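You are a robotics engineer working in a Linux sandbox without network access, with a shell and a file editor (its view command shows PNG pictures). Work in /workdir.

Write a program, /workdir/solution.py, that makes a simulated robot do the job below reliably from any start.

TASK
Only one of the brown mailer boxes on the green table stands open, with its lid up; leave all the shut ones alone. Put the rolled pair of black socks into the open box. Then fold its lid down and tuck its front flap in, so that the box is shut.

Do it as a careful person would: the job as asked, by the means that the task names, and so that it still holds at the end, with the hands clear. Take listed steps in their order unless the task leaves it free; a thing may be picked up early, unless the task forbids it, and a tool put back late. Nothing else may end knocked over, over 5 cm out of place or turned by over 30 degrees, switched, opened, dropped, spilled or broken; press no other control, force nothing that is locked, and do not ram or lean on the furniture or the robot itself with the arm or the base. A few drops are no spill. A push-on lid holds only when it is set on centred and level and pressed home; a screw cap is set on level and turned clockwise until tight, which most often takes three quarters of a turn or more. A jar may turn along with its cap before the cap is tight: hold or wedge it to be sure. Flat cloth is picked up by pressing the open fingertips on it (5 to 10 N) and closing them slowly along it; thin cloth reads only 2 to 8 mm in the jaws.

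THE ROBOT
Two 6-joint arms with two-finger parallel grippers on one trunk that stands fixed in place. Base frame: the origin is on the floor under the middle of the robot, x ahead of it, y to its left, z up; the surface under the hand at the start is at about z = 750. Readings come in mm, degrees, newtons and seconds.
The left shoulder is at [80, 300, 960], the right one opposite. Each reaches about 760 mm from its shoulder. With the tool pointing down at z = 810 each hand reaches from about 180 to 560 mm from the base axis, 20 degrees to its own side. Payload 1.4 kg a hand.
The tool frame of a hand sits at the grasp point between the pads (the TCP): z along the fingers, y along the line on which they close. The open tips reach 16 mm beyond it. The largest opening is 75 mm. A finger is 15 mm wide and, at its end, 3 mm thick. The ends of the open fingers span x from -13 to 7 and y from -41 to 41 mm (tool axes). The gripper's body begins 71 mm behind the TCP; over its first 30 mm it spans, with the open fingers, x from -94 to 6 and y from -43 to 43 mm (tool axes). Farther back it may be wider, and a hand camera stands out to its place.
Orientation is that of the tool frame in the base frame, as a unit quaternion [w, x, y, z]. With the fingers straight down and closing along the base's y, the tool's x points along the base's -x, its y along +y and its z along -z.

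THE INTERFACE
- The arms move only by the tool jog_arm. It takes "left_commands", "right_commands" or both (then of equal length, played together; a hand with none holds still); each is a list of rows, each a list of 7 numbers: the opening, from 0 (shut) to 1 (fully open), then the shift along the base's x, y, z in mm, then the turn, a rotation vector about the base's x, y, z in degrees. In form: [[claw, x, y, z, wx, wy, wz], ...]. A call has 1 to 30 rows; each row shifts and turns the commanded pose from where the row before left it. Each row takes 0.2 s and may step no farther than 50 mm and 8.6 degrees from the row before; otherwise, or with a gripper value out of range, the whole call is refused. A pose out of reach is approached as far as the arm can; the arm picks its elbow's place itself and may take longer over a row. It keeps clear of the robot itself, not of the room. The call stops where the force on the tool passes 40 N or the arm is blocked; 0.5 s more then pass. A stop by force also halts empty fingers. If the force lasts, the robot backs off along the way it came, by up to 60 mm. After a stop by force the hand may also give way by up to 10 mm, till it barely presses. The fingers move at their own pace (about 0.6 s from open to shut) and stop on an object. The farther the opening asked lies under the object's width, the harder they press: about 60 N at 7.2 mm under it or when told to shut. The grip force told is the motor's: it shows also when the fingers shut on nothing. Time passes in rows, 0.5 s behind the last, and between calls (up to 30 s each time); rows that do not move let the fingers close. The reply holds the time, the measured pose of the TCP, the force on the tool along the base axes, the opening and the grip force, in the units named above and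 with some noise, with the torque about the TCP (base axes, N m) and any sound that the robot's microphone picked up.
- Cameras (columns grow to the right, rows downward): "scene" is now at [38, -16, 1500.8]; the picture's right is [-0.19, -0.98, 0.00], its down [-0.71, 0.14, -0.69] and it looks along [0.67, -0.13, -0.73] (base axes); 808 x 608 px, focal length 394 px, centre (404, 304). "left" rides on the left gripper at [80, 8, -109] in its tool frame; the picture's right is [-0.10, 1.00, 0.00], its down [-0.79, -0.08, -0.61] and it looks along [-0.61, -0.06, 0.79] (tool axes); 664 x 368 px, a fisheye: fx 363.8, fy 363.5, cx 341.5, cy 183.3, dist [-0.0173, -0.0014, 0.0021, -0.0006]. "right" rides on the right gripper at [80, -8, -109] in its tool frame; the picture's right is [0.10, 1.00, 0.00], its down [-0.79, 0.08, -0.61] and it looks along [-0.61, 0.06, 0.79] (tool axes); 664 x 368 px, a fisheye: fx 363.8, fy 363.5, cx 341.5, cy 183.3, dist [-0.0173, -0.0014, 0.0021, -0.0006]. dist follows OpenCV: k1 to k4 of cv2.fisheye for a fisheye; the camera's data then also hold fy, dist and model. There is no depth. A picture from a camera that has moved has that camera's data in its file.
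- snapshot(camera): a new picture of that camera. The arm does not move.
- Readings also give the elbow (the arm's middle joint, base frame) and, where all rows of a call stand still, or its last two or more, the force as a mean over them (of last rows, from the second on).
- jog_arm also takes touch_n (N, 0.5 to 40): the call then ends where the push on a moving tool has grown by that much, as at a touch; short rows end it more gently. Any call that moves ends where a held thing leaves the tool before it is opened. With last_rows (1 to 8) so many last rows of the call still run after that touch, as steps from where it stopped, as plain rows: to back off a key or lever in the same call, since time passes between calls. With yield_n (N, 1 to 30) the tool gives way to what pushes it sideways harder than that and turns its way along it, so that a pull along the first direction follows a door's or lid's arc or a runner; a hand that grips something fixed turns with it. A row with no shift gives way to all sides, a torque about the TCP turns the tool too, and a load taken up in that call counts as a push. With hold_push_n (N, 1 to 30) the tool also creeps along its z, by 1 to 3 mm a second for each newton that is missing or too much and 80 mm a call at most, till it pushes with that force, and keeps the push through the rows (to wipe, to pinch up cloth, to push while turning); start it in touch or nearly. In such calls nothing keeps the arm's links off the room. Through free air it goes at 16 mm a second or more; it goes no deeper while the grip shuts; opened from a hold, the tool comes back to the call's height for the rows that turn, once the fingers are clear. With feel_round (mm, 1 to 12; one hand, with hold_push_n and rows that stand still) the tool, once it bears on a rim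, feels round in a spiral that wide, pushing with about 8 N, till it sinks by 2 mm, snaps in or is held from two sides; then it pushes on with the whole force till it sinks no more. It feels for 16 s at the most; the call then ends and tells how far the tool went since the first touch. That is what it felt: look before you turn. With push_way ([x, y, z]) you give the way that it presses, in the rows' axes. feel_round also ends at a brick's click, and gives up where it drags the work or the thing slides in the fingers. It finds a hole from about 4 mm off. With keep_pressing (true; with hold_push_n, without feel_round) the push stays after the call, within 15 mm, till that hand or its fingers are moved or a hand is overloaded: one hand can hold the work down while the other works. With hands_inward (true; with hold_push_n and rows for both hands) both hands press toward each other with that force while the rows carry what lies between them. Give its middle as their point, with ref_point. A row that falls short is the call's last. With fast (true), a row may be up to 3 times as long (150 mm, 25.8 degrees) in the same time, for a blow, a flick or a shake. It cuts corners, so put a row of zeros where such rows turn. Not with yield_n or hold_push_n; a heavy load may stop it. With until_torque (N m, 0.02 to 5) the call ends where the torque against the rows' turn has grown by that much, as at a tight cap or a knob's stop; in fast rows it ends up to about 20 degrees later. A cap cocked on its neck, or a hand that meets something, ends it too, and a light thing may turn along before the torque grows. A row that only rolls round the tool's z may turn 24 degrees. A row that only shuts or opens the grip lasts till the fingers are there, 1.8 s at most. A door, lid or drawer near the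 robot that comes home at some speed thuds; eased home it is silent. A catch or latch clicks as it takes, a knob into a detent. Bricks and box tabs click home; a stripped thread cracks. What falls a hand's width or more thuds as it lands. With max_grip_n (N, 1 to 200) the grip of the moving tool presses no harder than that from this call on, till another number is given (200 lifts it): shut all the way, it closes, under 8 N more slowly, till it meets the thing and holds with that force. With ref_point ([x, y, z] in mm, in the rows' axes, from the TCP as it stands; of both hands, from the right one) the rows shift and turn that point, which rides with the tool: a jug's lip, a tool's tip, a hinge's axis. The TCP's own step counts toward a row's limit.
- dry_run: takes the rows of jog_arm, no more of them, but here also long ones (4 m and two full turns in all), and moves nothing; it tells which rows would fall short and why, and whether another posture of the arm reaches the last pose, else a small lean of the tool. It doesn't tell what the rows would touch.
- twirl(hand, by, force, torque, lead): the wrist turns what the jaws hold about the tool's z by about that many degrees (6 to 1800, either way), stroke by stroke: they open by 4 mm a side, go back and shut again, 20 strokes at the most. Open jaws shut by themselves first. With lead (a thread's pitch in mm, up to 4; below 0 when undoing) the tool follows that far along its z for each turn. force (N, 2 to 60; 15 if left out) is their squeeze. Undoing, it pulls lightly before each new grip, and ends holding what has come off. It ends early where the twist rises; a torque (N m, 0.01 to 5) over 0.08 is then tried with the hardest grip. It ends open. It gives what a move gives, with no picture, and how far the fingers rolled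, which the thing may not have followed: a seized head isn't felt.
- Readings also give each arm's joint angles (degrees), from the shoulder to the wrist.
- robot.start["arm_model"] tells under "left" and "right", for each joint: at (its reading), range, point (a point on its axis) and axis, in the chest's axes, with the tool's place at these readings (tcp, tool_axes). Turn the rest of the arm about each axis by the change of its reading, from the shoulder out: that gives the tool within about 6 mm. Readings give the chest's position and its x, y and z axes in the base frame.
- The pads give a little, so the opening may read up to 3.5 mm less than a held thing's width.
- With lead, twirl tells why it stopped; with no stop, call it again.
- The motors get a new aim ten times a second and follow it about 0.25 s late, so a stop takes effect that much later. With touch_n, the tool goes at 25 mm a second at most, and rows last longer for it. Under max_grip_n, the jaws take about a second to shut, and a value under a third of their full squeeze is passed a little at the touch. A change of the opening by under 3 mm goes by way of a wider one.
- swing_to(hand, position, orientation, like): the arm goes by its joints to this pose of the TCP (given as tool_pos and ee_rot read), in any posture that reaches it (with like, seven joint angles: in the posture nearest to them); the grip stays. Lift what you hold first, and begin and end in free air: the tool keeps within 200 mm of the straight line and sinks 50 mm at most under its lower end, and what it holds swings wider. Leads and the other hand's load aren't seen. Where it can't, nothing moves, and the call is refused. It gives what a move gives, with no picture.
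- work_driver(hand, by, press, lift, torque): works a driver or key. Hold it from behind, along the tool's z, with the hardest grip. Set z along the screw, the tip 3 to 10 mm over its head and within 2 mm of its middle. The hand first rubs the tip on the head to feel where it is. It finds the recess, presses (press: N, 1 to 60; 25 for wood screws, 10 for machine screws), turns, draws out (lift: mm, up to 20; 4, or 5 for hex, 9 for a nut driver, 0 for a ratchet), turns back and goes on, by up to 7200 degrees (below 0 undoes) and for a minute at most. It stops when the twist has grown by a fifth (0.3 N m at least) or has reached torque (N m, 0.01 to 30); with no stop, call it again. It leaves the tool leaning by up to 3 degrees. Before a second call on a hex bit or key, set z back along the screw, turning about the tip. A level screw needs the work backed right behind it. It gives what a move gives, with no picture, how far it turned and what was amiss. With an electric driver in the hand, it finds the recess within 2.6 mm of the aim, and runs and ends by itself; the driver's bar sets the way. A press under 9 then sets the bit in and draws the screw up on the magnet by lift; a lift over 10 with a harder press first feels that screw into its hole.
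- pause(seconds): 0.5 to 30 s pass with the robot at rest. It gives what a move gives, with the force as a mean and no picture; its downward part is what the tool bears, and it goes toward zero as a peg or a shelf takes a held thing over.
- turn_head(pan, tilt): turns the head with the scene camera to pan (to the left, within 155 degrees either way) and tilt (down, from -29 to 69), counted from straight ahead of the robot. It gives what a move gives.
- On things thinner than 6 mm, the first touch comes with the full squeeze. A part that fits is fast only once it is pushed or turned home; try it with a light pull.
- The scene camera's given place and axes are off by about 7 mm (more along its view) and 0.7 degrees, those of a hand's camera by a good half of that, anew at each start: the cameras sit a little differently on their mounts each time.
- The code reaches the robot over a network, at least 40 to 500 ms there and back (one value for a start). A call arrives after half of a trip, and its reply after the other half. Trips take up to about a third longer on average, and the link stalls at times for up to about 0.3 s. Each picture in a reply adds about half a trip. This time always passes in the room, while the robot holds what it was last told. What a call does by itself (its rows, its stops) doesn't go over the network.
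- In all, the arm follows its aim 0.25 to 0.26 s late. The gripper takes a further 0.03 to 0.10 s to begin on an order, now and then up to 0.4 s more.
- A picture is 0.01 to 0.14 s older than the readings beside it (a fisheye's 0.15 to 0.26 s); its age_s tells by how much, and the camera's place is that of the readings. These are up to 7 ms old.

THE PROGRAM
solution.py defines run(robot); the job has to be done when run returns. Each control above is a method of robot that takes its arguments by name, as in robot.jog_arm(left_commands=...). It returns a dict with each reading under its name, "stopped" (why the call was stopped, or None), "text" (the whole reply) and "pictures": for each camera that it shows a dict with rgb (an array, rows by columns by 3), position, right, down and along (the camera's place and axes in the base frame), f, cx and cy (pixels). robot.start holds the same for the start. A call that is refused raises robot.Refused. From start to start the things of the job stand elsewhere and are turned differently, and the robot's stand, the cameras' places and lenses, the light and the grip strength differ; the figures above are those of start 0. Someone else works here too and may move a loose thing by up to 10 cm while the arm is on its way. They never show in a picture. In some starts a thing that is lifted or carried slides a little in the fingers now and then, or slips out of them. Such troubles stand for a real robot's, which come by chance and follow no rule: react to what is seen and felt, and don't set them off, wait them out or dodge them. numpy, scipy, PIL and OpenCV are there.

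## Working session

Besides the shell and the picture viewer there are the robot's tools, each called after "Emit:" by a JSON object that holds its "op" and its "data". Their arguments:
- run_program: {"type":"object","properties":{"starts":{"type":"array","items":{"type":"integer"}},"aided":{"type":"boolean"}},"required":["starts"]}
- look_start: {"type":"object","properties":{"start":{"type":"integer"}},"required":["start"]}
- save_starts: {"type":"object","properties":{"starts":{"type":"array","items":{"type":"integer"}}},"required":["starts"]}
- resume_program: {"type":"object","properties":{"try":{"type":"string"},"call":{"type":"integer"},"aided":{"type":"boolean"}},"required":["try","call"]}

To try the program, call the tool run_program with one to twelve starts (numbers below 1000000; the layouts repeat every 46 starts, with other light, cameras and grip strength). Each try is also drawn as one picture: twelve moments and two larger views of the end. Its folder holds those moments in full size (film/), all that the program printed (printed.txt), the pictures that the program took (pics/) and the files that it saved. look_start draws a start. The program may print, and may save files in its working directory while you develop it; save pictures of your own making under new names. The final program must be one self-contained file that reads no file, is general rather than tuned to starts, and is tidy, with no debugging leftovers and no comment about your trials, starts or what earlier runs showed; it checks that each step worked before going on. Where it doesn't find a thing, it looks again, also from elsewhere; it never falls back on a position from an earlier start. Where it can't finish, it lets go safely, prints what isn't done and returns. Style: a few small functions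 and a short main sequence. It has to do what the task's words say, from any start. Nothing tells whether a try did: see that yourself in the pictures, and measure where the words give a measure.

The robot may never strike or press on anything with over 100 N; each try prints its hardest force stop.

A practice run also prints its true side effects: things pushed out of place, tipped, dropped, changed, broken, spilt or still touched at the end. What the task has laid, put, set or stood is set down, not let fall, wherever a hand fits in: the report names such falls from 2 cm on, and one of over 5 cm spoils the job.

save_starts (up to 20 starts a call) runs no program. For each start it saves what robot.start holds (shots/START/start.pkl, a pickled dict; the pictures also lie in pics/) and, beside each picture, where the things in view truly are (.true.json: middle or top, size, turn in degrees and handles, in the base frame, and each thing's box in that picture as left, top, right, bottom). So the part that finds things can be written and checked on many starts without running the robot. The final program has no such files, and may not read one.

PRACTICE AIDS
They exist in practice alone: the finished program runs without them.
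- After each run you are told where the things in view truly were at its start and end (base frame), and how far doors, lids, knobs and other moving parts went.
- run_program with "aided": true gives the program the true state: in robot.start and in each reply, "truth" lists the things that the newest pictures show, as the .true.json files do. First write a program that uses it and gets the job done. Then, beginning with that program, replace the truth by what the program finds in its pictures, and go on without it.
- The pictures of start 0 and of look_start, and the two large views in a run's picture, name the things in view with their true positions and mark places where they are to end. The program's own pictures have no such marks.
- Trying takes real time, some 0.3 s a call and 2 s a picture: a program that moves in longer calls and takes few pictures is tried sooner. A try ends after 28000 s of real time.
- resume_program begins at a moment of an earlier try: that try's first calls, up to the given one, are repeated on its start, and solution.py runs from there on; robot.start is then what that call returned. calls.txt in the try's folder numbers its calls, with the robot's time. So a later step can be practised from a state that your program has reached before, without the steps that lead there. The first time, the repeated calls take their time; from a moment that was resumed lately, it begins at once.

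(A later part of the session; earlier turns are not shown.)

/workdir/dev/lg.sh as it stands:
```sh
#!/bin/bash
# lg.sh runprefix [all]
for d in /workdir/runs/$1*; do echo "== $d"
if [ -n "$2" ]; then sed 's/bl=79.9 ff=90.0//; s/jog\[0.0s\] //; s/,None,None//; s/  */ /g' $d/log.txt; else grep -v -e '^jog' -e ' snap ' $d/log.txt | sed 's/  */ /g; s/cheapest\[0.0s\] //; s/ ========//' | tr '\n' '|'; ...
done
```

Emit:
{"op": "run_program", "data": {"starts": [2,6,12,8,15,24], "aided": true}}

```text
start 2: the program ran to its end; ended at 197 s after 84 calls; force stops 0; side effects: none; picture: runs/012_start2/film.png
truly, at the start (base frame, mm): rolled socks middle [363.0, 153.0, 780.0], turned 136.0 degrees; mailer box top [544.0, -8.0, 753.0], turned -45.0 degrees; mailer box lid middle [632.0, 81.0, 979.0], turned to 79.9 degrees (shut 0.0, open 112.0); front flap middle [606.0, 54.0, 1166.0], turned to 90.0 degrees (shut 0.0, open 90.0); dust flap middle [491.0, 176.0, 971.0], turned to 0.0 degrees (shut 0.0, open 60.0); bagged navy top middle [418.0, 455.0, 782.0], turned -43.0 degrees; bagged checked shirt middle [446.0, 504.0, 763.0], turned -44.0 degrees; mailer box middle [544.0, -7.0, 792.0], turned -45.0 degrees; front flap middle [592.0, 649.0, 877.0], turned to 0.0 degrees (shut 0.0, open 90.0); front flap middle [590.0, 643.0, 961.0], turned to 0.0 degrees (shut 0.0, open 90.0); front flap middle [594.0, 647.0, 793.0], turned to 0.0 degrees (shut 0.0, open 90.0); dust flap middle [727.0, -61.0, 971.0], turned to 0.0 degrees (shut 0.0, open 60.0); front flap middle [591.0, 638.0, 1045.0], turned to 0.0 degrees (shut 0.0, open 90.0)
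truly, at the end (base frame, mm): rolled socks middle [512.0, -14.0, 778.0]; mailer box lid middle [571.0, 14.0, 832.0], turned to -0.0 degrees (shut 0.0, open 112.0); front flap middle [466.0, -91.0, 793.0], turned to 0.0 degrees (shut 0.0, open 90.0); bagged navy top middle [418.0, 455.0, 782.0], turned -43.0 degrees; bagged checked shirt middle [446.0, 504.0, 763.0], turned -44.0 degrees; dust flap middle [455.0, 134.0, 798.0], turned to 1.0 degrees (shut 0.0, open 60.0); front flap middle [590.0, 643.0, 961.0], turned to 0.0 degrees (shut 0.0, open 90.0); front flap middle [591.0, 638.0, 1045.0], turned to 0.0 degrees (shut 0.0, open 90.0); front flap middle [592.0, 649.0, 877.0], turned to 0.0 degrees (shut 0.0, open 90.0); front flap middle [602.0, 635.0, 1129.0], turned to 0.0 degrees (shut 0.0, open 90.0)
truly, parts that move: mailer box lid turns from 0 (shut) to 112 (open) degrees: 79.9 at the start, -0 to 79.9 on the way, -0 at the end; front flap turns from 0 (shut) to 90 (open) degrees: 90 at the start, 90 to 90 on the way, 90 at the end; dust flap turns from 0 (shut) to 60 (open) degrees: 0 at the start, 0 to 0.3 on the way, 0.3 at the end; front flap turns from 0 (shut) to 90 (open) degrees: 0 at the start, 0 to 0 on the way, 0 at the end; front flap turns from 0 (shut) to 90 (open) degrees: 0 at the start, 0 to 0 on the way, 0 at the end; front flap turns from 0 (shut) to 90 (open) degrees: 0 at the start, 0 to 0 on the way, 0 at the end; dust flap turns from 0 (shut) to 60 (open) degrees: 0 at the start, 0 to 0.2 on the way, 0.2 at the end; front flap turns from 0 (shut) to 90 (open) degrees: 0 at the start, 0 to 0 on the way, 0 at the end
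tuck_flap: the front flap still stands out
The socks are in the box and the box is shut.

start 6: the program ran to its end; ended at 167 s after 74 calls; force stops 0; side effects: none; picture: runs/012_start6/film.png
truly, at the start (base frame, mm): rolled socks middle [448.0, 265.0, 780.0], turned 45.0 degrees; mailer box top [557.0, -86.0, 753.0], turned -93.0 degrees; mailer box lid middle [682.0, -94.0, 979.0], turned to 79.9 degrees (shut 0.0, open 112.0); front flap middle [644.0, -91.0, 1166.0], turned to 90.0 degrees (shut 0.0, open 90.0); dust flap middle [639.0, -259.0, 971.0], turned to 0.0 degrees (shut 0.0, open 60.0); mailer box middle [558.0, -86.0, 792.0], turned -93.0 degrees; dust flap middle [659.0, 75.0, 971.0], turned to 0.0 degrees (shut 0.0, open 60.0); bagged navy top middle [817.0, 327.0, 782.0], turned -88.0 degrees
truly, at the end (base frame, mm): rolled socks middle [500.0, -53.0, 779.0]; mailer box lid middle [568.0, -85.0, 832.0], turned to -0.0 degrees (shut 0.0, open 112.0); front flap middle [417.0, -75.0, 793.0], turned to 4.4 degrees (shut 0.0, open 90.0); dust flap middle [559.0, -252.0, 798.0], turned to 0.8 degrees (shut 0.0, open 60.0)
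truly, parts that move: mailer box lid turns from 0 (shut) to 112 (open) degrees: 79.9 at the start, -0 to 79.9 on the way, -0 at the end; front flap turns from 0 (shut) to 90 (open) degrees: 90 at the start, 4.3 to 90 on the way, 4.4 at the end; dust flap turns from 0 (shut) to 60 (open) degrees: 0 at the start, 0 to 0.1 on the way, 0.1 at the end; dust flap turns from 0 (shut) to 60 (open) degrees: 0 at the start, 0 to 0.3 on the way, 0.3 at the end; dust flap turns from 0 (shut) to 60 (open) degrees: 0 at the start, 0 to 0.8 on the way, 0.8 at the end; dust flap turns from 0 (shut) to 60 (open) degrees: 0.2 at the start, 0.2 to 0.3 on the way, 0.3 at the end; dust flap turns from 0 (shut) to 60 (open) degrees: 0.4 at the start, 0.4 to 0.4 on the way, 0.4 at the end; dust flap turns from 0 (shut) to 60 (open) degrees: 0.4 at the start, 0.4 to 0.4 on the way, 0.4 at the end
The socks are in the box and the box is shut.

start 12: the program ran to its end; ended at 71 s after 23 calls; force stops 0; side effects: mailer was pushed out of place; bag check was pushed out of place; picture: runs/012_start12/film.png
truly, at the start (base frame, mm): rolled socks middle [266.0, 616.0, 780.0], turned 162.0 degrees; mailer box top [383.0, 260.0, 753.0], turned -90.0 degrees; mailer box lid middle [508.0, 260.0, 979.0], turned to 79.9 degrees (shut 0.0, open 112.0); front flap middle [471.0, 260.0, 1166.0], turned to 90.0 degrees (shut 0.0, open 90.0); bagged light blue top middle [579.0, -222.0, 798.0], turned -88.0 degrees; bagged grey top middle [579.0, -191.0, 783.0], turned -91.0 degrees; bagged rainbow top middle [635.0, -262.0, 815.0], turned -93.0 degrees; bagged black top middle [607.0, -184.0, 764.0], turned -92.0 degrees; dust flap middle [475.0, 427.0, 971.0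], turned to 0.0 degrees (shut 0.0, open 60.0); dust flap middle [475.0, 93.0, 971.0], turned to 0.0 degrees (shut 0.0, open 60.0); mailer box middle [384.0, 260.0, 792.0], turned -90.0 degrees; bagged navy top middle [617.0, 677.0, 782.0], turned -88.0 degrees; dress on a hanger middle [466.0, -728.0, 803.0], turned 89.0 degrees
truly, at the end (base frame, mm): rolled socks middle [266.0, 616.0, 780.0], turned 162.0 degrees; mailer box top [453.0, 180.0, 766.0], turned -39.0 degrees; mailer box lid middle [449.0, 184.0, 844.0], turned to -0.0 degrees (shut 0.0, open 112.0); front flap middle [328.0, 37.0, 848.0], turned to 102.1 degrees (shut 0.0, open 90.0); dust flap middle [323.0, 291.0, 799.0], turned to 1.0 degrees (shut 0.0, open 60.0); dress on a hanger middle [466.0, -728.0, 803.0], turned 89.0 degrees; bagged light blue top middle [578.0, -222.0, 798.0], turned -88.0 degrees; bagged grey top middle [579.0, -191.0, 783.0], turned -91.0 degrees
truly, parts that move: mailer box lid turns from 0 (shut) to 112 (open) degrees: 79.9 at the start, -0 to 79.9 on the way, -0 at the end; front flap turns from 0 (shut) to 90 (open) degrees: 90 at the start, 90 to 110 on the way, 102.1 at the end; dust flap turns from 0 (shut) to 60 (open) degrees: 0 at the start, 0 to 0 on the way, 0 at the end; dust flap turns from 0 (shut) to 60 (open) degrees: 0 at the start, 0 to 0 on the way, 0 at the end; dust flap turns from 0 (shut) to 60 (open) degrees: 0 at the start, 0 to 1 on the way, 1 at the end; dust flap turns from 0 (shut) to 60 (open) degrees: 0.8 at the start, 0.8 to 0.8 on the way, 0.8 at the end; dust flap turns from 0 (shut) to 60 (open) degrees: 0.4 at the start, 0.4 to 0.4 on the way, 0.4 at the end; dust flap turns from 0 (shut) to 60 (open) degrees: 1 at the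 start, 1 to 1 on the way, 1 at the end
align_camera: the right arm was stopped: stopped in row 27 (right hand): the arm was blocked (hand on something outside); the commanded pose is now the measured one
align_camera: the box does not show where and how it should
Not done: align camera, stow socks, fold lid, tuck flap

start 8: the program ran to its end; ended at 270 s after 102 calls; force stops 0; side effects: none; picture: runs/012_start8/film.png
truly, at the start (base frame, mm): rolled socks middle [752.0, 204.0, 780.0], turned -132.0 degrees; mailer box top [602.0, -228.0, 753.0], turned -139.0 degrees; mailer box lid middle [684.0, -322.0, 979.0], turned to 79.9 degrees (shut 0.0, open 112.0); front flap middle [660.0, -294.0, 1166.0], turned to 90.0 degrees (shut 0.0, open 90.0); dust flap middle [537.0, -407.0, 971.0], turned to 0.0 degrees (shut 0.0, open 60.0); mailer box middle [603.0, -228.0, 792.0], turned -139.0 degrees; bagged grey top middle [239.0, -509.0, 783.0], turned -136.0 degrees; bagged black top middle [264.0, -524.0, 764.0], turned -137.0 degrees; bagged light blue top middle [217.0, -530.0, 798.0], turned -133.0 degrees; bagged rainbow top middle [229.0, -599.0, 815.0], turned -138.0 degrees; bagged orange sweatshirt middle [428.0, -683.0, 775.0], turned -138.0 degrees; dust flap middle [789.0, -188.0, 971.0], turned to 0.0 degrees (shut 0.0, open 60.0); front flap middle [805.0, -358.0, 793.0], turned to 0.0 degrees (shut 0.0, open 90.0); bagged yellow top middle [404.0, -724.0, 797.0], turned -147.0 degrees; ribbon middle [697.0, -591.0, 751.0], its own corners [[764.0, -617.0, 751.0], [726.0, -652.0, 751.0], [711.0, -661.0, 751.0], [753.0, -631.0, 751.0]], 100% lying open
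truly, at the end (base frame, mm): rolled socks middle [544.0, -228.0, 778.0]; mailer box lid middle [603.0, -228.0, 832.0], turned to -0.0 degrees (shut 0.0, open 112.0); front flap middle [506.0, -116.0, 793.0], turned to 0.0 degrees (shut 0.0, open 90.0); bagged light blue top middle [217.0, -530.0, 798.0], turned -133.0 degrees; bagged grey top middle [239.0, -509.0, 783.0], turned -136.0 degrees; bagged black top middle [264.0, -524.0, 764.0], turned -137.0 degrees; bagged rainbow top middle [229.0, -599.0, 815.0], turned -138.0 degrees; dust flap middle [478.0, -340.0, 798.0], turned to 0.9 degrees (shut 0.0, open 60.0); bagged orange sweatshirt middle [428.0, -683.0, 775.0], turned -138.0 degrees; bagged yellow top middle [404.0, -724.0, 797.0], turned -147.0 degrees
truly, parts that move: mailer box lid turns from 0 (shut) to 112 (open) degrees: 79.9 at the start, -0 to 79.9 on the way, -0 at the end; front flap turns from 0 (shut) to 90 (open) degrees: 90 at the start, 90 to 90 on the way, 90 at the end; dust flap turns from 0 (shut) to 60 (open) degrees: 0 at the start, 0 to 0.1 on the way, 0.1 at the end; dust flap turns from 0 (shut) to 60 (open) degrees: 0 at the start, 0 to 0.1 on the way, 0.1 at the end; front flap turns from 0 (shut) to 90 (open) degrees: 0 at the start, 0 to 0 on the way, 0 at the end; front flap turns from 0 (shut) to 90 (open) degrees: 90 at the start, 0 to 90 on the way, 0 at the end; dust flap turns from 0 (shut) to 60 (open) degrees: 0 at the start, 0 to 0.9 on the way, 0.9 at the end; front flap turns from 0 (shut) to 90 (open) degrees: 0 at the start, 0 to 0 on the way, 0 at the end
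stow_socks: the socks do not lie where they were seen
stow_socks: the socks do not lie where they were seen
stow_socks: the fingers missed the socks
The socks are in the box and the box is shut.

start 15: the program ran to its end; ended at 273 s after 131 calls; force stops 0; side effects: socks on the floor; picture: runs/012_start15/film.png
truly, at the start (base frame, mm): rolled socks middle [735.0, 144.0, 780.0], turned 79.0 degrees; mailer box top [627.0, -187.0, 753.0], turned -131.0 degrees; mailer box lid middle [722.0, -269.0, 979.0], turned to 79.9 degrees (shut 0.0, open 112.0); front flap middle [693.0, -245.0, 1166.0], turned to 90.0 degrees (shut 0.0, open 90.0); dust flap middle [587.0, -374.0, 971.0], turned to 0.0 degrees (shut 0.0, open 60.0); bagged grey top middle [310.0, -509.0, 783.0], turned -136.0 degrees; bagged black top middle [334.0, -524.0, 764.0], turned -137.0 degrees; bagged light blue top middle [288.0, -530.0, 798.0], turned -133.0 degrees; mailer box middle [628.0, -188.0, 792.0], turned -131.0 degrees; bagged rainbow top middle [300.0, -599.0, 815.0], turned -138.0 degrees; bagged orange sweatshirt middle [499.0, -683.0, 775.0], turned -138.0 degrees; bagged yellow top middle [475.0, -724.0, 797.0], turned -147.0 degrees
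truly, at the end (base frame, mm): mailer box top [627.0, -187.0, 753.0], turned -131.0 degrees; mailer box lid middle [722.0, -269.0, 979.0], turned to 79.9 degrees (shut 0.0, open 112.0); front flap middle [693.0, -245.0, 1166.0], turned to 90.0 degrees (shut 0.0, open 90.0); bagged light blue top middle [288.0, -530.0, 798.0], turned -133.0 degrees; bagged grey top middle [310.0, -509.0, 783.0], turned -136.0 degrees; bagged rainbow top middle [300.0, -599.0, 815.0], turned -138.0 degrees; bagged black top middle [334.0, -524.0, 764.0], turned -137.0 degrees; dust flap middle [587.0, -374.0, 971.0], turned to 0.0 degrees (shut 0.0, open 60.0); bagged yellow top middle [475.0, -724.0, 797.0], turned -147.0 degrees; bagged orange sweatshirt middle [499.0, -683.0, 775.0], turned -138.0 degrees
truly, parts that move: mailer box lid turns from 0 (shut) to 112 (open) degrees: 79.9 at the start, 79.9 to 79.9 on the way, 79.9 at the end; front flap turns from 0 (shut) to 90 (open) degrees: 90 at the start, 90 to 90 on the way, 90 at the end; dust flap turns from 0 (shut) to 60 (open) degrees: 0 at the start, 0 to 0 on the way, 0 at the end; dust flap turns from 0 (shut) to 60 (open) degrees: 0 at the start, 0 to 0 on the way, 0 at the end; dust flap turns from 0 (shut) to 60 (open) degrees: 0 at the start, 0 to 0 on the way, 0 at the end; front flap turns from 0 (shut) to 90 (open) degrees: 90 at the start, 90 to 90 on the way, 90 at the end; front flap turns from 0 (shut) to 90 (open) degrees: 0 at the start, 0 to 0 on the way, 0 at the end; front flap turns from 0 (shut) to 90 (open) degrees: 0 at the start, 0 to 0 on the way, 0 at the end
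stow_socks: the fingers missed the socks
stow_socks: the socks are not in sight
stow_socks: the socks are not in sight
stow_socks: the socks are not in sight
stow_socks: the socks are not in sight
stow_socks: the socks are not in sight
Not done: stow socks, fold lid, tuck flap

start 24: the program ran to its end; ended at 312 s after 127 calls; force stops 0; side effects: socks on the floor; picture: runs/012_start24/film.png
truly, at the start (base frame, mm): rolled socks middle [766.0, 220.0, 780.0], turned -91.0 degrees; mailer box top [508.0, 1.0, 753.0], turned -135.0 degrees; mailer box lid middle [596.0, -87.0, 979.0], turned to 79.9 degrees (shut 0.0, open 112.0); front flap middle [570.0, -60.0, 1166.0], turned to 90.0 degrees (shut 0.0, open 90.0); dust flap middle [455.0, -182.0, 971.0], turned to 0.0 degrees (shut 0.0, open 60.0); bagged grey top middle [345.0, -473.0, 783.0], turned -136.0 degrees; bagged light blue top middle [323.0, -495.0, 798.0], turned -133.0 degrees; bagged black top middle [370.0, -488.0, 764.0], turned -137.0 degrees; bagged rainbow top middle [335.0, -563.0, 815.0], turned -138.0 degrees; mailer box middle [508.0, 1.0, 792.0], turned -135.0 degrees; bagged orange sweatshirt middle [534.0, -647.0, 775.0], turned -138.0 degrees; dust flap middle [691.0, 54.0, 971.0], turned to 0.0 degrees (shut 0.0, open 60.0); bagged yellow top middle [510.0, -688.0, 797.0], turned -147.0 degrees
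truly, at the end (base frame, mm): rolled socks middle [385.0, 277.0, 27.0]; mailer box top [508.0, 1.0, 753.0], turned -135.0 degrees; mailer box lid middle [596.0, -87.0, 979.0], turned to 79.9 degrees (shut 0.0, open 112.0); front flap middle [570.0, -60.0, 1166.0], turned to 90.0 degrees (shut 0.0, open 90.0); bagged light blue top middle [323.0, -495.0, 798.0], turned -133.0 degrees; bagged grey top middle [345.0, -473.0, 783.0], turned -136.0 degrees; bagged rainbow top middle [335.0, -563.0, 815.0], turned -138.0 degrees; bagged black top middle [370.0, -488.0, 764.0], turned -137.0 degrees; dust flap middle [455.0, -182.0, 971.0], turned to 0.0 degrees (shut 0.0, open 60.0); bagged yellow top middle [510.0, -688.0, 797.0], turned -147.0 degrees; bagged orange sweatshirt middle [534.0, -647.0, 775.0], turned -138.0 degrees
truly, parts that move: mailer box lid turns from 0 (shut) to 112 (open) degrees: 79.9 at the start, 79.9 to 79.9 on the way, 79.9 at the end; front flap turns from 0 (shut) to 90 (open) degrees: 90 at the start, 90 to 90 on the way, 90 at the end; dust flap turns from 0 (shut) to 60 (open) degrees: 0 at the start, 0 to 0 on the way, 0 at the end; dust flap turns from 0 (shut) to 60 (open) degrees: 0 at the start, 0 to 0 on the way, 0 at the end; dust flap turns from 0 (shut) to 60 (open) degrees: 0 at the start, 0 to 0 on the way, 0 at the end
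stow_socks: the fingers missed the socks
stow_socks: the fingers missed the socks
stow_socks: the socks are not in sight
stow_socks: the socks are not in sight
stow_socks: the socks are not in sight
stow_socks: the socks are not in sight
Not done: stow socks, fold lid, tuck flap
```

```bash
cd /workdir/dev; ./lg.sh 012_start15 all | sed 's/ ff=0.0//g; s/ box=.*//' | sed -n 18,45p; ./lg.sh 012_start24 all | sed 's/ ff=0.0//g; s/ box=.*//' | sed -n 18,66p
```

```text
 #17 snap scene socks=[735, 144, 780],79.0,0
fit_box[0.4s] 634.4 -182.7 -131.6 lid 80.0 flap 90.0 [ 99. 30.4 100. ]
align_camera[1.1s] ========
 #19 snap scene socks=[735, 144, 780],79.0,0
find_roll[0.4s] [754.5 150.8 773.1] 78 local [-131.9 329.1 23.1]
cheapest[0.0s] take the socks to the box 8.1
choose_grasp[0.8s] left -12
cheapest[0.0s] reach the socks 4.4
#20 l t=45.0 n=23 at=[727.8 170.6 940.8] err=[-1.1 1.3 6.6] 0.8 q=[-12 53 59 14 12 90] F=[4.8, -0.3, 0.9] w=75.1 socks=[735, 144, 780],79.0,0
#21 l t=47.6 n=10 at=[705.4 179.9 850.5] err=[ 1.3 -2. 10.7] 1.1 q=[-11 56 68 9 13 91] F=[-7.5, 1.0, 1.1] w=75.1 socks=[735, 144, 780],79.0,0
 #23 snap left socks=[735, 144, 780],79.0,0
fit_roll[0.1s] 0.95 [742.2 142.9 788.9] 78
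cheapest[0.0s] reach the socks 3.6
#24 l t=50.5 n=3 at=[716.1 165. 834.6] err=[1.2 1.4 8.7] 1.2 q=[-12 63 58 14 12 89] F=[-10.0, 2.7, 0.2] w=75.1 socks=[735, 144, 780],79.0,0
 #26 snap left socks=[735, 144, 780],79.0,0
fit_roll[0.1s] 0.95 [740.9 139.9 789.1] 78
cheapest[0.0s] reach the socks 3.4
#27 l t=53.1 n=2 at=[722.6 155.6 829.1] err=[1.9 1.9 8.1] 1.1 q=[-13 67 49 21 11 89] F=[-11.7, 3.4, 0.6] w=75.1 socks=[732, 143, 774]
#28 l t=54.6 n=4 at=[740.2 145.3 804.7] err=[1.1 2.9 6. ] 1.0 q=[-14 79 31 27 10 88] F=[-13.5, 3.4, 1.7] w=75.1 socks=[735, 137, 777]
#29 l t=59.5 n=6 at=[740.1 144.5 803.9] err=[1. 2.1 5.2] 0.5 q=[-14 80 28 29 10 88] F=[-7.7, 2.2, 1.0] w=2.0 socks=[764, 133, 775]
PRINT stow_socks: the fingers missed the socks
#30 l t=62.0 n=9 at=[712.5 156.7 931.4] err=[ -3.4 -1.3 -16.4] 2.0 q=[-14 54 55 22 10 89] F=[13.8, -3.5, -0.7] w=1.7 socks=[739, 141, 901]
#31 l t=66.7 n=19 at=[234.3 418.7 988. ] err=[1.8 0.7 1.1] 0.7 q=[ 34 -14 114 69 0 0] F=[3.5, 2.2, 2.4] w=1.7 socks=[238, 425, 950]
let_go[0.2s] ========
 #33 snap scene socks=[237, 425, 950]
find_roll[0.7s] none
 #35 snap scene socks=[238, 425, 949]
find_roll[0.7s] none
 #17 snap scene socks=[766, 220, 780],-91.0,0
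fit_box[0.4s] 505.7 -5.8 -134.7 lid 80.0 flap 90.0 [ 98.9 28.3 100. ]
align_camera[1.2s] ========
 #19 snap scene socks=[766, 220, 780],-91.0,0
find_roll[1.4s] [767.7 217.8 773.5] 90 local [ 29.2 343.2 23.5]
cheapest[0.0s] take the socks to the box 4.5
choose_grasp[1.0s] left -18
cheapest[0.0s] reach the socks 4.5
#20 l t=57.8 n=30 at=[736.3 239.6 937. ] err=[-3.6 5. 3. ] 0.8 q=[-5 53 60 12 14 86] F=[-14.3, 0.5, -0.6] w=75.0 socks=[766, 220, 780],-91.0,0
#21 l t=60.7 n=10 at=[716.5 241.3 851.7] err=[ 0.4 -0.7 9.2] 1.1 q=[-5 57 67 8 14 86] F=[-5.6, 0.2, 1.2] w=75.0 socks=[766, 220, 780],-91.0,0
 #23 snap left socks=[766, 220, 780],-91.0,0
fit_roll[0.1s] 0.90 [760.2 224.6 793.4] 89
cheapest[0.0s] reach the socks 3.7
#24 l t=64.2 n=2 at=[731.6 242. 836.5] err=[-0.4 -1.2 5.1] 0.8 q=[-5 64 55 15 15 87] F=[-10.2, 0.6, 0.8] w=75.0 socks=[766, 220, 780],-91.0,0
 #26 snap left socks=[766, 220, 780],-91.0,0
fit_roll[0.1s] 0.91 [759. 225.6 794.7] 89
cheapest[0.0s] reach the socks 3.7
#27 l t=67.5 n=1 at=[736.6 240.8 834.6] err=[-1.4 -0.5 4.8] 0.8 q=[-5 65 52 16 15 87] F=[-15.7, 1.0, 2.5] w=75.0 socks=[766, 220, 780],-91.0,0
#28 l t=69.3 n=4 at=[761.6 234.7 814.3] err=[1.6 4.1 5.8] 1.1 q=[-5 78 31 24 15 87] F=[-15.3, 2.6, 1.5] w=75.0 socks=[797, 219, 777]
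#29 l t=70.4 n=1 at=[754. 228.8 797.6] err=[-3. 2.9 -9.8] 0.6 q=[-6 78 34 23 15 86] F=[12.2, -0.7, -2.4] w=75.0 socks=[798, 219, 777]
#30 l t=75.3 n=6 at=[755.2 228.1 805.8] err=[-1.8 2.2 -1.6] 0.2 q=[-6 77 35 23 15 86] F=[4.9, -0.8, -0.2] w=0.0 socks=[790, 219, 776]
PRINT stow_socks: the fingers missed the socks
#31 l t=78.1 n=9 at=[728.8 240.9 937.3] err=[ -0.3 -0.1 -10.9] 0.8 q=[-5 52 59 17 15 87] F=[4.1, -0.1, -2.0] w=0.0 socks=[785, 219, 775]
#32 l t=82.8 n=18 at=[234.6 417.8 987.1] err=[ 2.1 -0.2 0.2] 0.4 q=[ 34 -14 114 69 0 0] F=[2.1, 0.2, 1.3] w=0.0 socks=[785, 219, 775]
let_go[0.2s] ========
 #34 snap scene socks=[785, 219, 775]
find_roll[1.6s] [785.9 215.7 772.8] 92 local [ 43.6 354.5 22.8]
cheapest[0.0s] take the socks to the box 5.7
choose_grasp[1.0s] left -18
cheapest[0.0s] reach the socks 5.7
#35 l t=94.5 n=30 at=[751.4 237. 934.5] err=[-3.5 5.5 2.8] 0.7 q=[-6 55 62 2 11 85] F=[-1.2, -0.3, -0.2] w=75.0 socks=[785, 219, 775]
#36 l t=97.5 n=10 at=[729. 238.2 848.5] err=[ 1.1 0.9 11.1] 1.1 q=[-6 58 70 -2 11 85] F=[-1.0, 0.4, 1.4] w=75.0 socks=[785, 219, 775]
 #38 snap left socks=[785, 219, 775]
fit_roll[0.1s] 0.89 [782.1 224.3 787.9] 88
cheapest[0.0s] reach the socks 5.1
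#39 l t=101.2 n=3 at=[749. 240.7 830. ] err=[-0.6 -1. 8. ] 1.1 q=[-5 65 60 1 15 87] F=[-13.3, 0.3, 3.6] w=75.0 socks=[785, 219, 775]
 #41 snap left socks=[785, 219, 775]
fit_roll[0.1s] 0.90 [781.7 225.9 787.5] 88
cheapest[0.0s] reach the socks 5.1
#42 l t=104.5 n=1 at=[757. 240.4 825.1] err=[-1.2 -1.5 6.7] 0.8 q=[-5 68 55 3 15 88] F=[-11.7, 0.8, 1.8] w=75.0 socks=[785, 219, 775]
#43 l t=106.2 n=4 at=[783.7 234.4 810.1] err=[1.2 2.6 8.8] 1.1 q=[-5 81 33 12 15 87] F=[-14.4, 2.4, 3.0] w=75.0 socks=[792, 215, 774]
#44 l t=107.3 n=1 at=[780.3 231.8 800.3] err=[0.2 4.1 1.1] 0.4 q=[-5 81 34 12 15 87] F=[14.0, -0.3, -2.4] w=75.0 socks=[786, 215, 774]
#45 l t=112.5 n=6 at=[778.3 230.3 798.6] err=[-1.8 2.6 -0.6] 0.1 q=[-6 81 35 12 15 87] F=[-1.6, 1.1, -0.3] w=1.6 socks=[799, 208, 779]
PRINT stow_socks: the fingers missed the socks
#46 l t=115.2 n=9 at=[745.3 242. 921.7] err=[ -3.4 -1.4 -15.4] 1.7 q=[-5 54 64 3 16 88] F=[2.8, -0.9, -2.8] w=1.2 socks=[768, 217, 905]
#47 l t=120.1 n=19 at=[232.4 418.3 988.2] err=[-0.1 0.3 1.3] 0.5 q=[ 34 -14 114 69 0 1] F=[2.7, 0.7, 2.3] w=0.0 socks=[240, 421, 942]
let_go[0.2s] ========
 #49 snap scene socks=[249, 427, 946]
find_roll[1.4s] none
```

View /workdir/runs/012_start24/film.png

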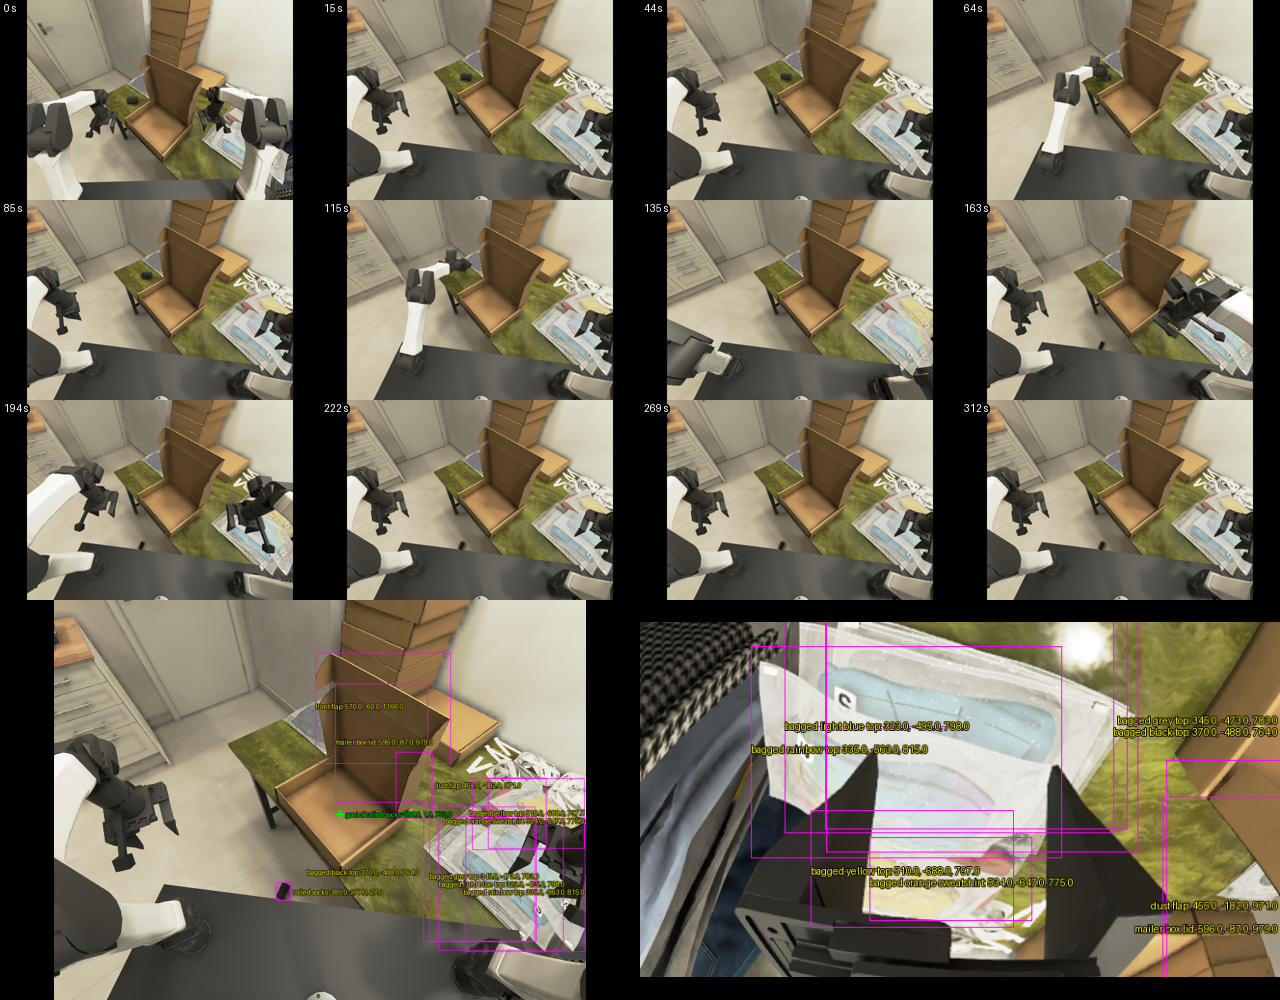

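```bash
cd /workdir/dev
./lg.sh 012_start12 all | sed -n 3,22p; ./lg.sh 012_start6 all | sed 's/socks=[^]]*]//' | tail -32 | head -24;  ./lg.sh 012_start2/ all >/dev/null 2>&1; sed 's/socks=[^]]*],None,None//; s/ ff=0.0//g; s/jog\[0.0s\] //; s/  */ /g' ../runs/012_start2/log.txt | tail -44 | head -36
```

```text
camera_offset[0.1s] [-0.3 3.9 -5.1]
 #2 snap scene socks=[266, 616, 780],162.0,0 box=[384, 260, 792],-90.0,0
fit_box[0.7s] 389.3 263.4 -90.0 lid 80.0 flap 90.0 [ 99.4 26.5 100. ]
#3 l t=3.5 n=3 at=[185.1 622. 934.1] err=[-0.9 -2.8 -5.9] 0.9 q=[62 21 90 69 -1 62] F=[1.5, 2.5, -0.9] w=75.1 socks=[266, 616, 780],162.0,0 box=[384, 260, 792],-90.0,0
#4 l t=6.7 n=12 at=[117.5 502.5 988.1] err=[1.6 1.1 1.2] 0.5 q=[ 74 -14 114 69 0 0] F=[0.5, 3.0, 2.2] w=75.1 socks=[266, 616, 780],162.0,0 box=[384, 260, 792],-90.0,0
#5 r t=7.9 n=3 at=[ 396.6 -297.8 934.3] err=[-0.7 -0.1 -5.7] 0.9 q=[ 0 25 84 72 -1 0] F=[-2.9, 0.5, -2.1] w=75.1 socks=[266, 616, 780],162.0,0 box=[384, 260, 792],-90.0,0
#6 r t=10.5 n=9 at=[ 234.8 -417.4 987.5] err=[2.3 0.6 0.6] 0.5 q=[-34 -14 114 69 0 0] F=[1.3, -1.1, 3.4] w=75.1 socks=[266, 616, 780],162.0,0 box=[384, 260, 792],-90.0,0
 #9 snap scene socks=[266, 616, 780],162.0,0 box=[384, 260, 792],-90.0,0
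fit_box[0.5s] 389.1 264.2 -89.9 lid 80.0 flap 90.0 [99.4 29.5 99.9]
find_box[1.7s] ========
cheapest[0.0s] reach over the box 0.0
 #11 !! [] stopped in row 27 (right hand): the arm was blocked (hand on something outside); the commanded pose is now the measured one
PRINT align_camera: the right arm was stopped: stopped in row 27 (right hand): the arm was blocked (hand on something outside); the commanded pose is now the measured one
 #12 !! ['heard: thud, thud'] None
#13 r t=37.2 n=45 at=[ 233.3 -414.5 971.6] err=[ 0.8 3.5 -15.3] 4.9 q=[-36 -14 118 66 -2 3] F=[-2.4, 1.2, -4.2] w=0.0 bl=-0.0 ff=102.4 socks=[266, 616, 780],162.0,0
let_go[0.2s] ========
cheapest[0.0s] reach over the box 0.0
#16 r t=53.4 n=70 at=[285.2 259.9 920.9] err=[-2. 8.6 27.4] 2.5 q=[ 54 57 91 -67 -69 -43] F=[-0.5, 2.1, 4.9] w=0.0 bl=-0.0 ff=102.1 socks=[266, 616, 780],162.0,0 box=[451, 182, 805],-39.0,4
 #18 snap scene bl=-0.0 ff=102.1 socks=[266, 616, 780],162.0,0 box=[451, 182, 804],-39.0,4
camera_offset[0.1s] [4.6 0.7 0. ]
cheapest[0.0s] sweep the lid down 7.1
#48 r t=96.0 n=6 at=[ 716.3 -330.4 1029.5] err=[ 0.5 2.1 10.5] 1.0 q=[-16 63 42 -16 -69 7] F=[0.2, 0.3, 1.8] w=0.0 bl=79.8 ff=90.0  box=[558, -86, 792],-93.0,0
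 #50 snap scene bl=79.8 ff=90.0  box=[558, -86, 792],-93.0,0
fit_box[0.4s] 561.0 -91.5 -94.7 lid 80.0 flap 90.0 [97.8 29.9 99.6]
 #51 !! ['heard: thud'] None
#51 r t=104.6 n=30 at=[ 553.3 -230.2 960.9] err=[-1.2 -1.1 -4.9] 0.9 q=[ -9 49 59 54 -62 2] F=[-8.2, 2.5, -1.3] w=0.0 bl=-0.0 ff=79.6  box=[557, -85, 792],-94.0,0
 #54 snap scene bl=-0.0 ff=79.6  box=[557, -85, 792],-94.0,0
fit_box[0.4s] 544.9 -86.0 -93.7 lid 0.0 flap 80.0 [99.8 6.6 99.5]
fold_lid[4.9s] ========
cheapest[0.0s] reach the front flap 1.7
#55 r t=115.7 n=15 at=[ 545.1 -157.3 898.2] err=[-1.6 -0.7 -8.4] 1.3 q=[12 46 59 62 2 76] F=[1.2, -0.3, -2.0] w=0.0 bl=-0.0 ff=79.6  box=[557, -85, 792],-94.0,0
#57 l t=123.7 n=33 at=[325.2 -69.2 891.6] err=[1. 1.5 2.1] 0.6 q=[-67 33 90 36 -28 33] F=[-1.9, 8.5, -1.5] w=0.0 bl=-0.0 ff=79.6  box=[557, -85, 792],-94.0,0
 #59 snap scene bl=-0.0 ff=79.6  box=[557, -85, 792],-94.0,0
fit_box[0.5s] 555.2 -85.3 -93.3 lid 0.0 flap 80.0 [99.6 0.2 43.2]
cheapest[0.0s] reach the front flap 1.6
#60 l t=134.4 n=22 at=[235.6 419.9 987.4] err=[3.1 1.9 0.5] 0.6 q=[ 34 -14 114 68 0 0] F=[4.2, 2.1, 3.2] w=0.0 bl=-0.0 ff=79.6  box=[557, -85, 792],-94.0,0
#61 r t=135.9 n=3 at=[ 556.4 -156.6 899.3] err=[-1. -1. -7.2] 1.1 q=[12 45 61 61 3 93] F=[7.5, 0.9, 0.3] w=0.0 bl=-0.0 ff=79.6  box=[557, -85, 792],-94.0,0
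#62 l t=141.1 n=22 at=[333.4 -68.7 891.2] err=[-1. 3. 1.7] 0.4 q=[-66 34 88 37 -27 34] F=[0.5, 0.1, 0.6] w=0.0 bl=-0.0 ff=79.6  box=[557, -85, 792],-94.0,0
 #64 snap scene bl=-0.0 ff=79.6  box=[557, -85, 792],-94.0,0
fit_box[0.4s] 554.1 -85.3 -93.4 lid 0.0 flap 80.0 [99.5 0.5 41.7]
#65 r t=144.8 n=6 at=[ 559.7 -155.2 855.3] err=[0.5 0.7 6.4] 0.7 q=[ 12 51 60 61 1 102] F=[-10.2, -1.7, -0.6] w=0.0 bl=-0.0 ff=79.6  box=[557, -85, 792],-94.0,0
#66 r t=146.2 n=4 at=[ 561.4 -154.4 848.6] err=[ 2.2 1.5 15.7] 1.1 q=[ 12 51 61 59 1 102] F=[5.0, 1.4, 5.9] w=0.0 bl=-0.0 ff=79.6  box=[557, -85, 792],-94.0,0
#67 l t=151.0 n=21 at=[383.7 -76. 793.1] err=[-5.2 0. 4.8] 0.7 q=[-66 53 95 -1 -48 44] F=[-3.5, 4.1, 2.1] w=0.0 bl=-0.0 ff=9.8  box=[560, -85, 792],-94.0,0
#68 l t=152.3 n=3 at=[396.3 -76.2 792.7] err=[-4.6 0.5 4.4] 0.5 q=[-65 54 93 -1 -48 46] F=[-4.1, 4.1, 1.6] w=0.0 bl=-0.0 ff=4.3  box=[567, -85, 792],-94.0,0
cheapest[0.0s] sweep the lid down 1.8
#47 l t=99.5 n=18 at=[ 503.9 283.3 1032.4] err=[-2.3 1.9 -0.3] 0.6 q=[ 17 24 81 63 42 -96] F=[-6.7, -2.4, -2.6] w=0.0 bl=79.8 ff=90.0 box=[544, -7, 792],-45.0,0
 #49 snap scene bl=79.8 ff=90.0 box=[544, -7, 792],-45.0,0
fit_box[0.4s] 548.9 8.5 -45.7 lid 80.0 flap 90.0 [ 97.7 11.3 100. ]
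 #50 !! ['heard: thud'] None
#50 l t=106.1 n=22 at=[470.5 113.2 976.9] err=[2.5 1. 4.7] 1.1 q=[ -9 31 76 68 29 -102] F=[0.1, 0.6, 1.5] w=0.0 bl=-0.0 ff=79.6 box=[544, -7, 792],-45.0,0
 #53 snap scene bl=-0.0 ff=79.6 box=[544, -7, 792],-45.0,0
fit_box[0.4s] 542.9 6.1 -45.0 lid 0.0 flap 80.0 [99.2 2.5 97.7]
fold_lid[3.9s] ========
cheapest[0.0s] reach the front flap 2.0
#55 l t=121.7 n=36 at=[499. 66.7 911.5] err=[2.1 1.5 5.2] 1.0 q=[-33 33 80 49 1 103] F=[-0.7, 0.9, 1.0] w=0.0 bl=-0.0 ff=79.6 box=[544, -7, 792],-45.0,0
#56 r t=125.5 n=15 at=[ 386.8 -151.3 890.1] err=[ 1.6 -0.4 1.6] 0.6 q=[ 9 2 138 4 -21 69] F=[1.6, -1.6, 2.4] w=0.0 bl=-0.0 ff=79.6 box=[544, -7, 792],-45.0,0
 #58 snap scene bl=-0.0 ff=79.6 box=[544, -7, 792],-45.0,0
fit_box[0.4s] 542.8 5.6 -45.4 lid 0.0 flap 80.0 [99.1 1.7 68.6]
#59 l t=128.9 n=6 at=[498.1 67. 852.4] err=[-0.1 2.3 3.7] 0.3 q=[-32 41 79 48 2 102] F=[-5.0, 3.1, 0.9] w=0.0 bl=-0.0 ff=79.6 box=[544, -7, 792],-45.0,0
#60 l t=130.3 n=4 at=[500.3 64.5 848.2] err=[ 2.1 -0.2 15.5] 0.8 q=[-32 42 79 47 2 102] F=[1.9, -1.8, 6.0] w=0.0 bl=-0.0 ff=79.6 box=[545, -7, 792],-45.0,0
#61 r t=135.3 n=22 at=[ 421.8 -116. 786.8] err=[-2.8 -4.9 -1.4] 1.1 q=[ 12 37 144 -53 -24 71] F=[-1.6, -2.5, 3.3] w=0.0 bl=-0.0 ff=13.4 box=[548, -5, 792],-45.0,0
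#62 r t=136.7 n=4 at=[ 430.2 -105.6 787.7] err=[-2.9 -2.9 -0.5] 0.3 q=[ 13 38 141 -52 -23 72] F=[-2.8, -2.1, 2.8] w=0.0 bl=-0.0 ff=9.6 box=[555, 3, 792],-46.0,0
#63 r t=139.1 n=9 at=[ 399.2 -133.4 892.3] err=[-1.9 0.8 -5.9] 0.5 q=[ 9 6 147 -25 -27 69] F=[0.6, 1.3, -2.5] w=0.0 bl=-0.0 ff=9.6 box=[555, 3, 792],-46.0,0
#64 l t=140.2 n=3 at=[498.2 66.5 902.7] err=[ 1.3 1.3 -3.6] 0.6 q=[-33 34 81 48 1 103] F=[3.2, -0.4, -1.9] w=0.0 bl=-0.0 ff=9.7 box=[555, 3, 792],-46.0,0
#65 r t=144.7 n=18 at=[ 231.8 -415.9 983.1] err=[-0.7 2.1 -3.8] 0.7 q=[-35 -14 116 68 -1 0] F=[-2.8, 2.3, -3.9] w=0.0 bl=-0.0 ff=9.7 box=[555, 3, 792],-46.0,0
#67 l t=153.2 n=36 at=[236. 421.3 986.9] err=[3.5 3.3 0. ] 0.3 q=[ 35 -13 114 68 0 0] F=[2.9, 1.8, 2.1] w=0.0 bl=-0.0 ff=9.7 
 #69 snap scene bl=-0.0 ff=9.7 
fit_box[0.4s] 563.9 24.5 -46.1 lid 0.0 flap 20.0 [ 97. 1.2 100. ]
PRINT tuck_flap: the front flap still stands out
let_go[0.0s] ========
cheapest[0.0s] reach the front flap 1.0
#70 l t=162.8 n=19 at=[518.5 88.7 909.4] err=[-0.6 4.7 2.9] 0.4 q=[-20 49 52 64 3 -47] F=[-9.9, 4.3, -2.4] w=0.0 bl=-0.0 ff=9.7 box=[555, 3, 792],-46.0,0
#72 r t=172.1 n=40 at=[ 396.6 -139. 808.7] err=[ 2.4 -0.8 0.5] 0.7 q=[ 7 35 154 -69 -31 60] F=[-0.5, 1.3, 1.8] w=0.0 bl=-0.0 ff=9.7 box=[555, 3, 792],-46.0,0
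 #74 snap scene bl=-0.0 ff=9.7 box=[555, 3, 792],-46.0,0
fit_box[0.4s] 563.9 25.7 -46.1 lid 0.0 flap 20.0 [97.8 1.8 86.2]
#75 l t=175.6 n=6 at=[519.2 86.1 850.6] err=[-1.8 1.5 1.9] 0.6 q=[-19 58 48 65 7 -49] F=[-8.7, 2.5, -0.1] w=0.0 bl=-0.0 ff=9.7 box=[555, 3, 792],-46.0,0
#76 l t=176.9 n=4 at=[522.7 85. 848.6] err=[ 1.7 0.4 15.9] 0.7 q=[-19 58 48 64 8 -49] F=[5.0, -1.2, 6.1] w=0.0 bl=-0.0 ff=9.7 box=[555, 3, 792],-46.0,0
 #77 !! ['heard: thud'] None
#77 r t=180.5 n=15 at=[440.1 -94.5 788.3] err=[-1.9 -3.5 2.8] 0.6 q=[ 15 47 143 -76 -22 63] F=[-3.8, -4.3, 3.0] w=0.0 bl=-0.0 ff=-0.0 box=[562, 7, 792],-46.0,0
#78 r t=181.7 n=3 at=[449.4 -88.4 787.3] err=[-1.3 -5.7 1.8] 0.5 q=[ 16 47 140 -74 -21 63] F=[-5.0, -4.1, 6.5] w=0.0 bl=-0.0 ff=-0.0 box=[571, 13, 792],-45.0,0
```

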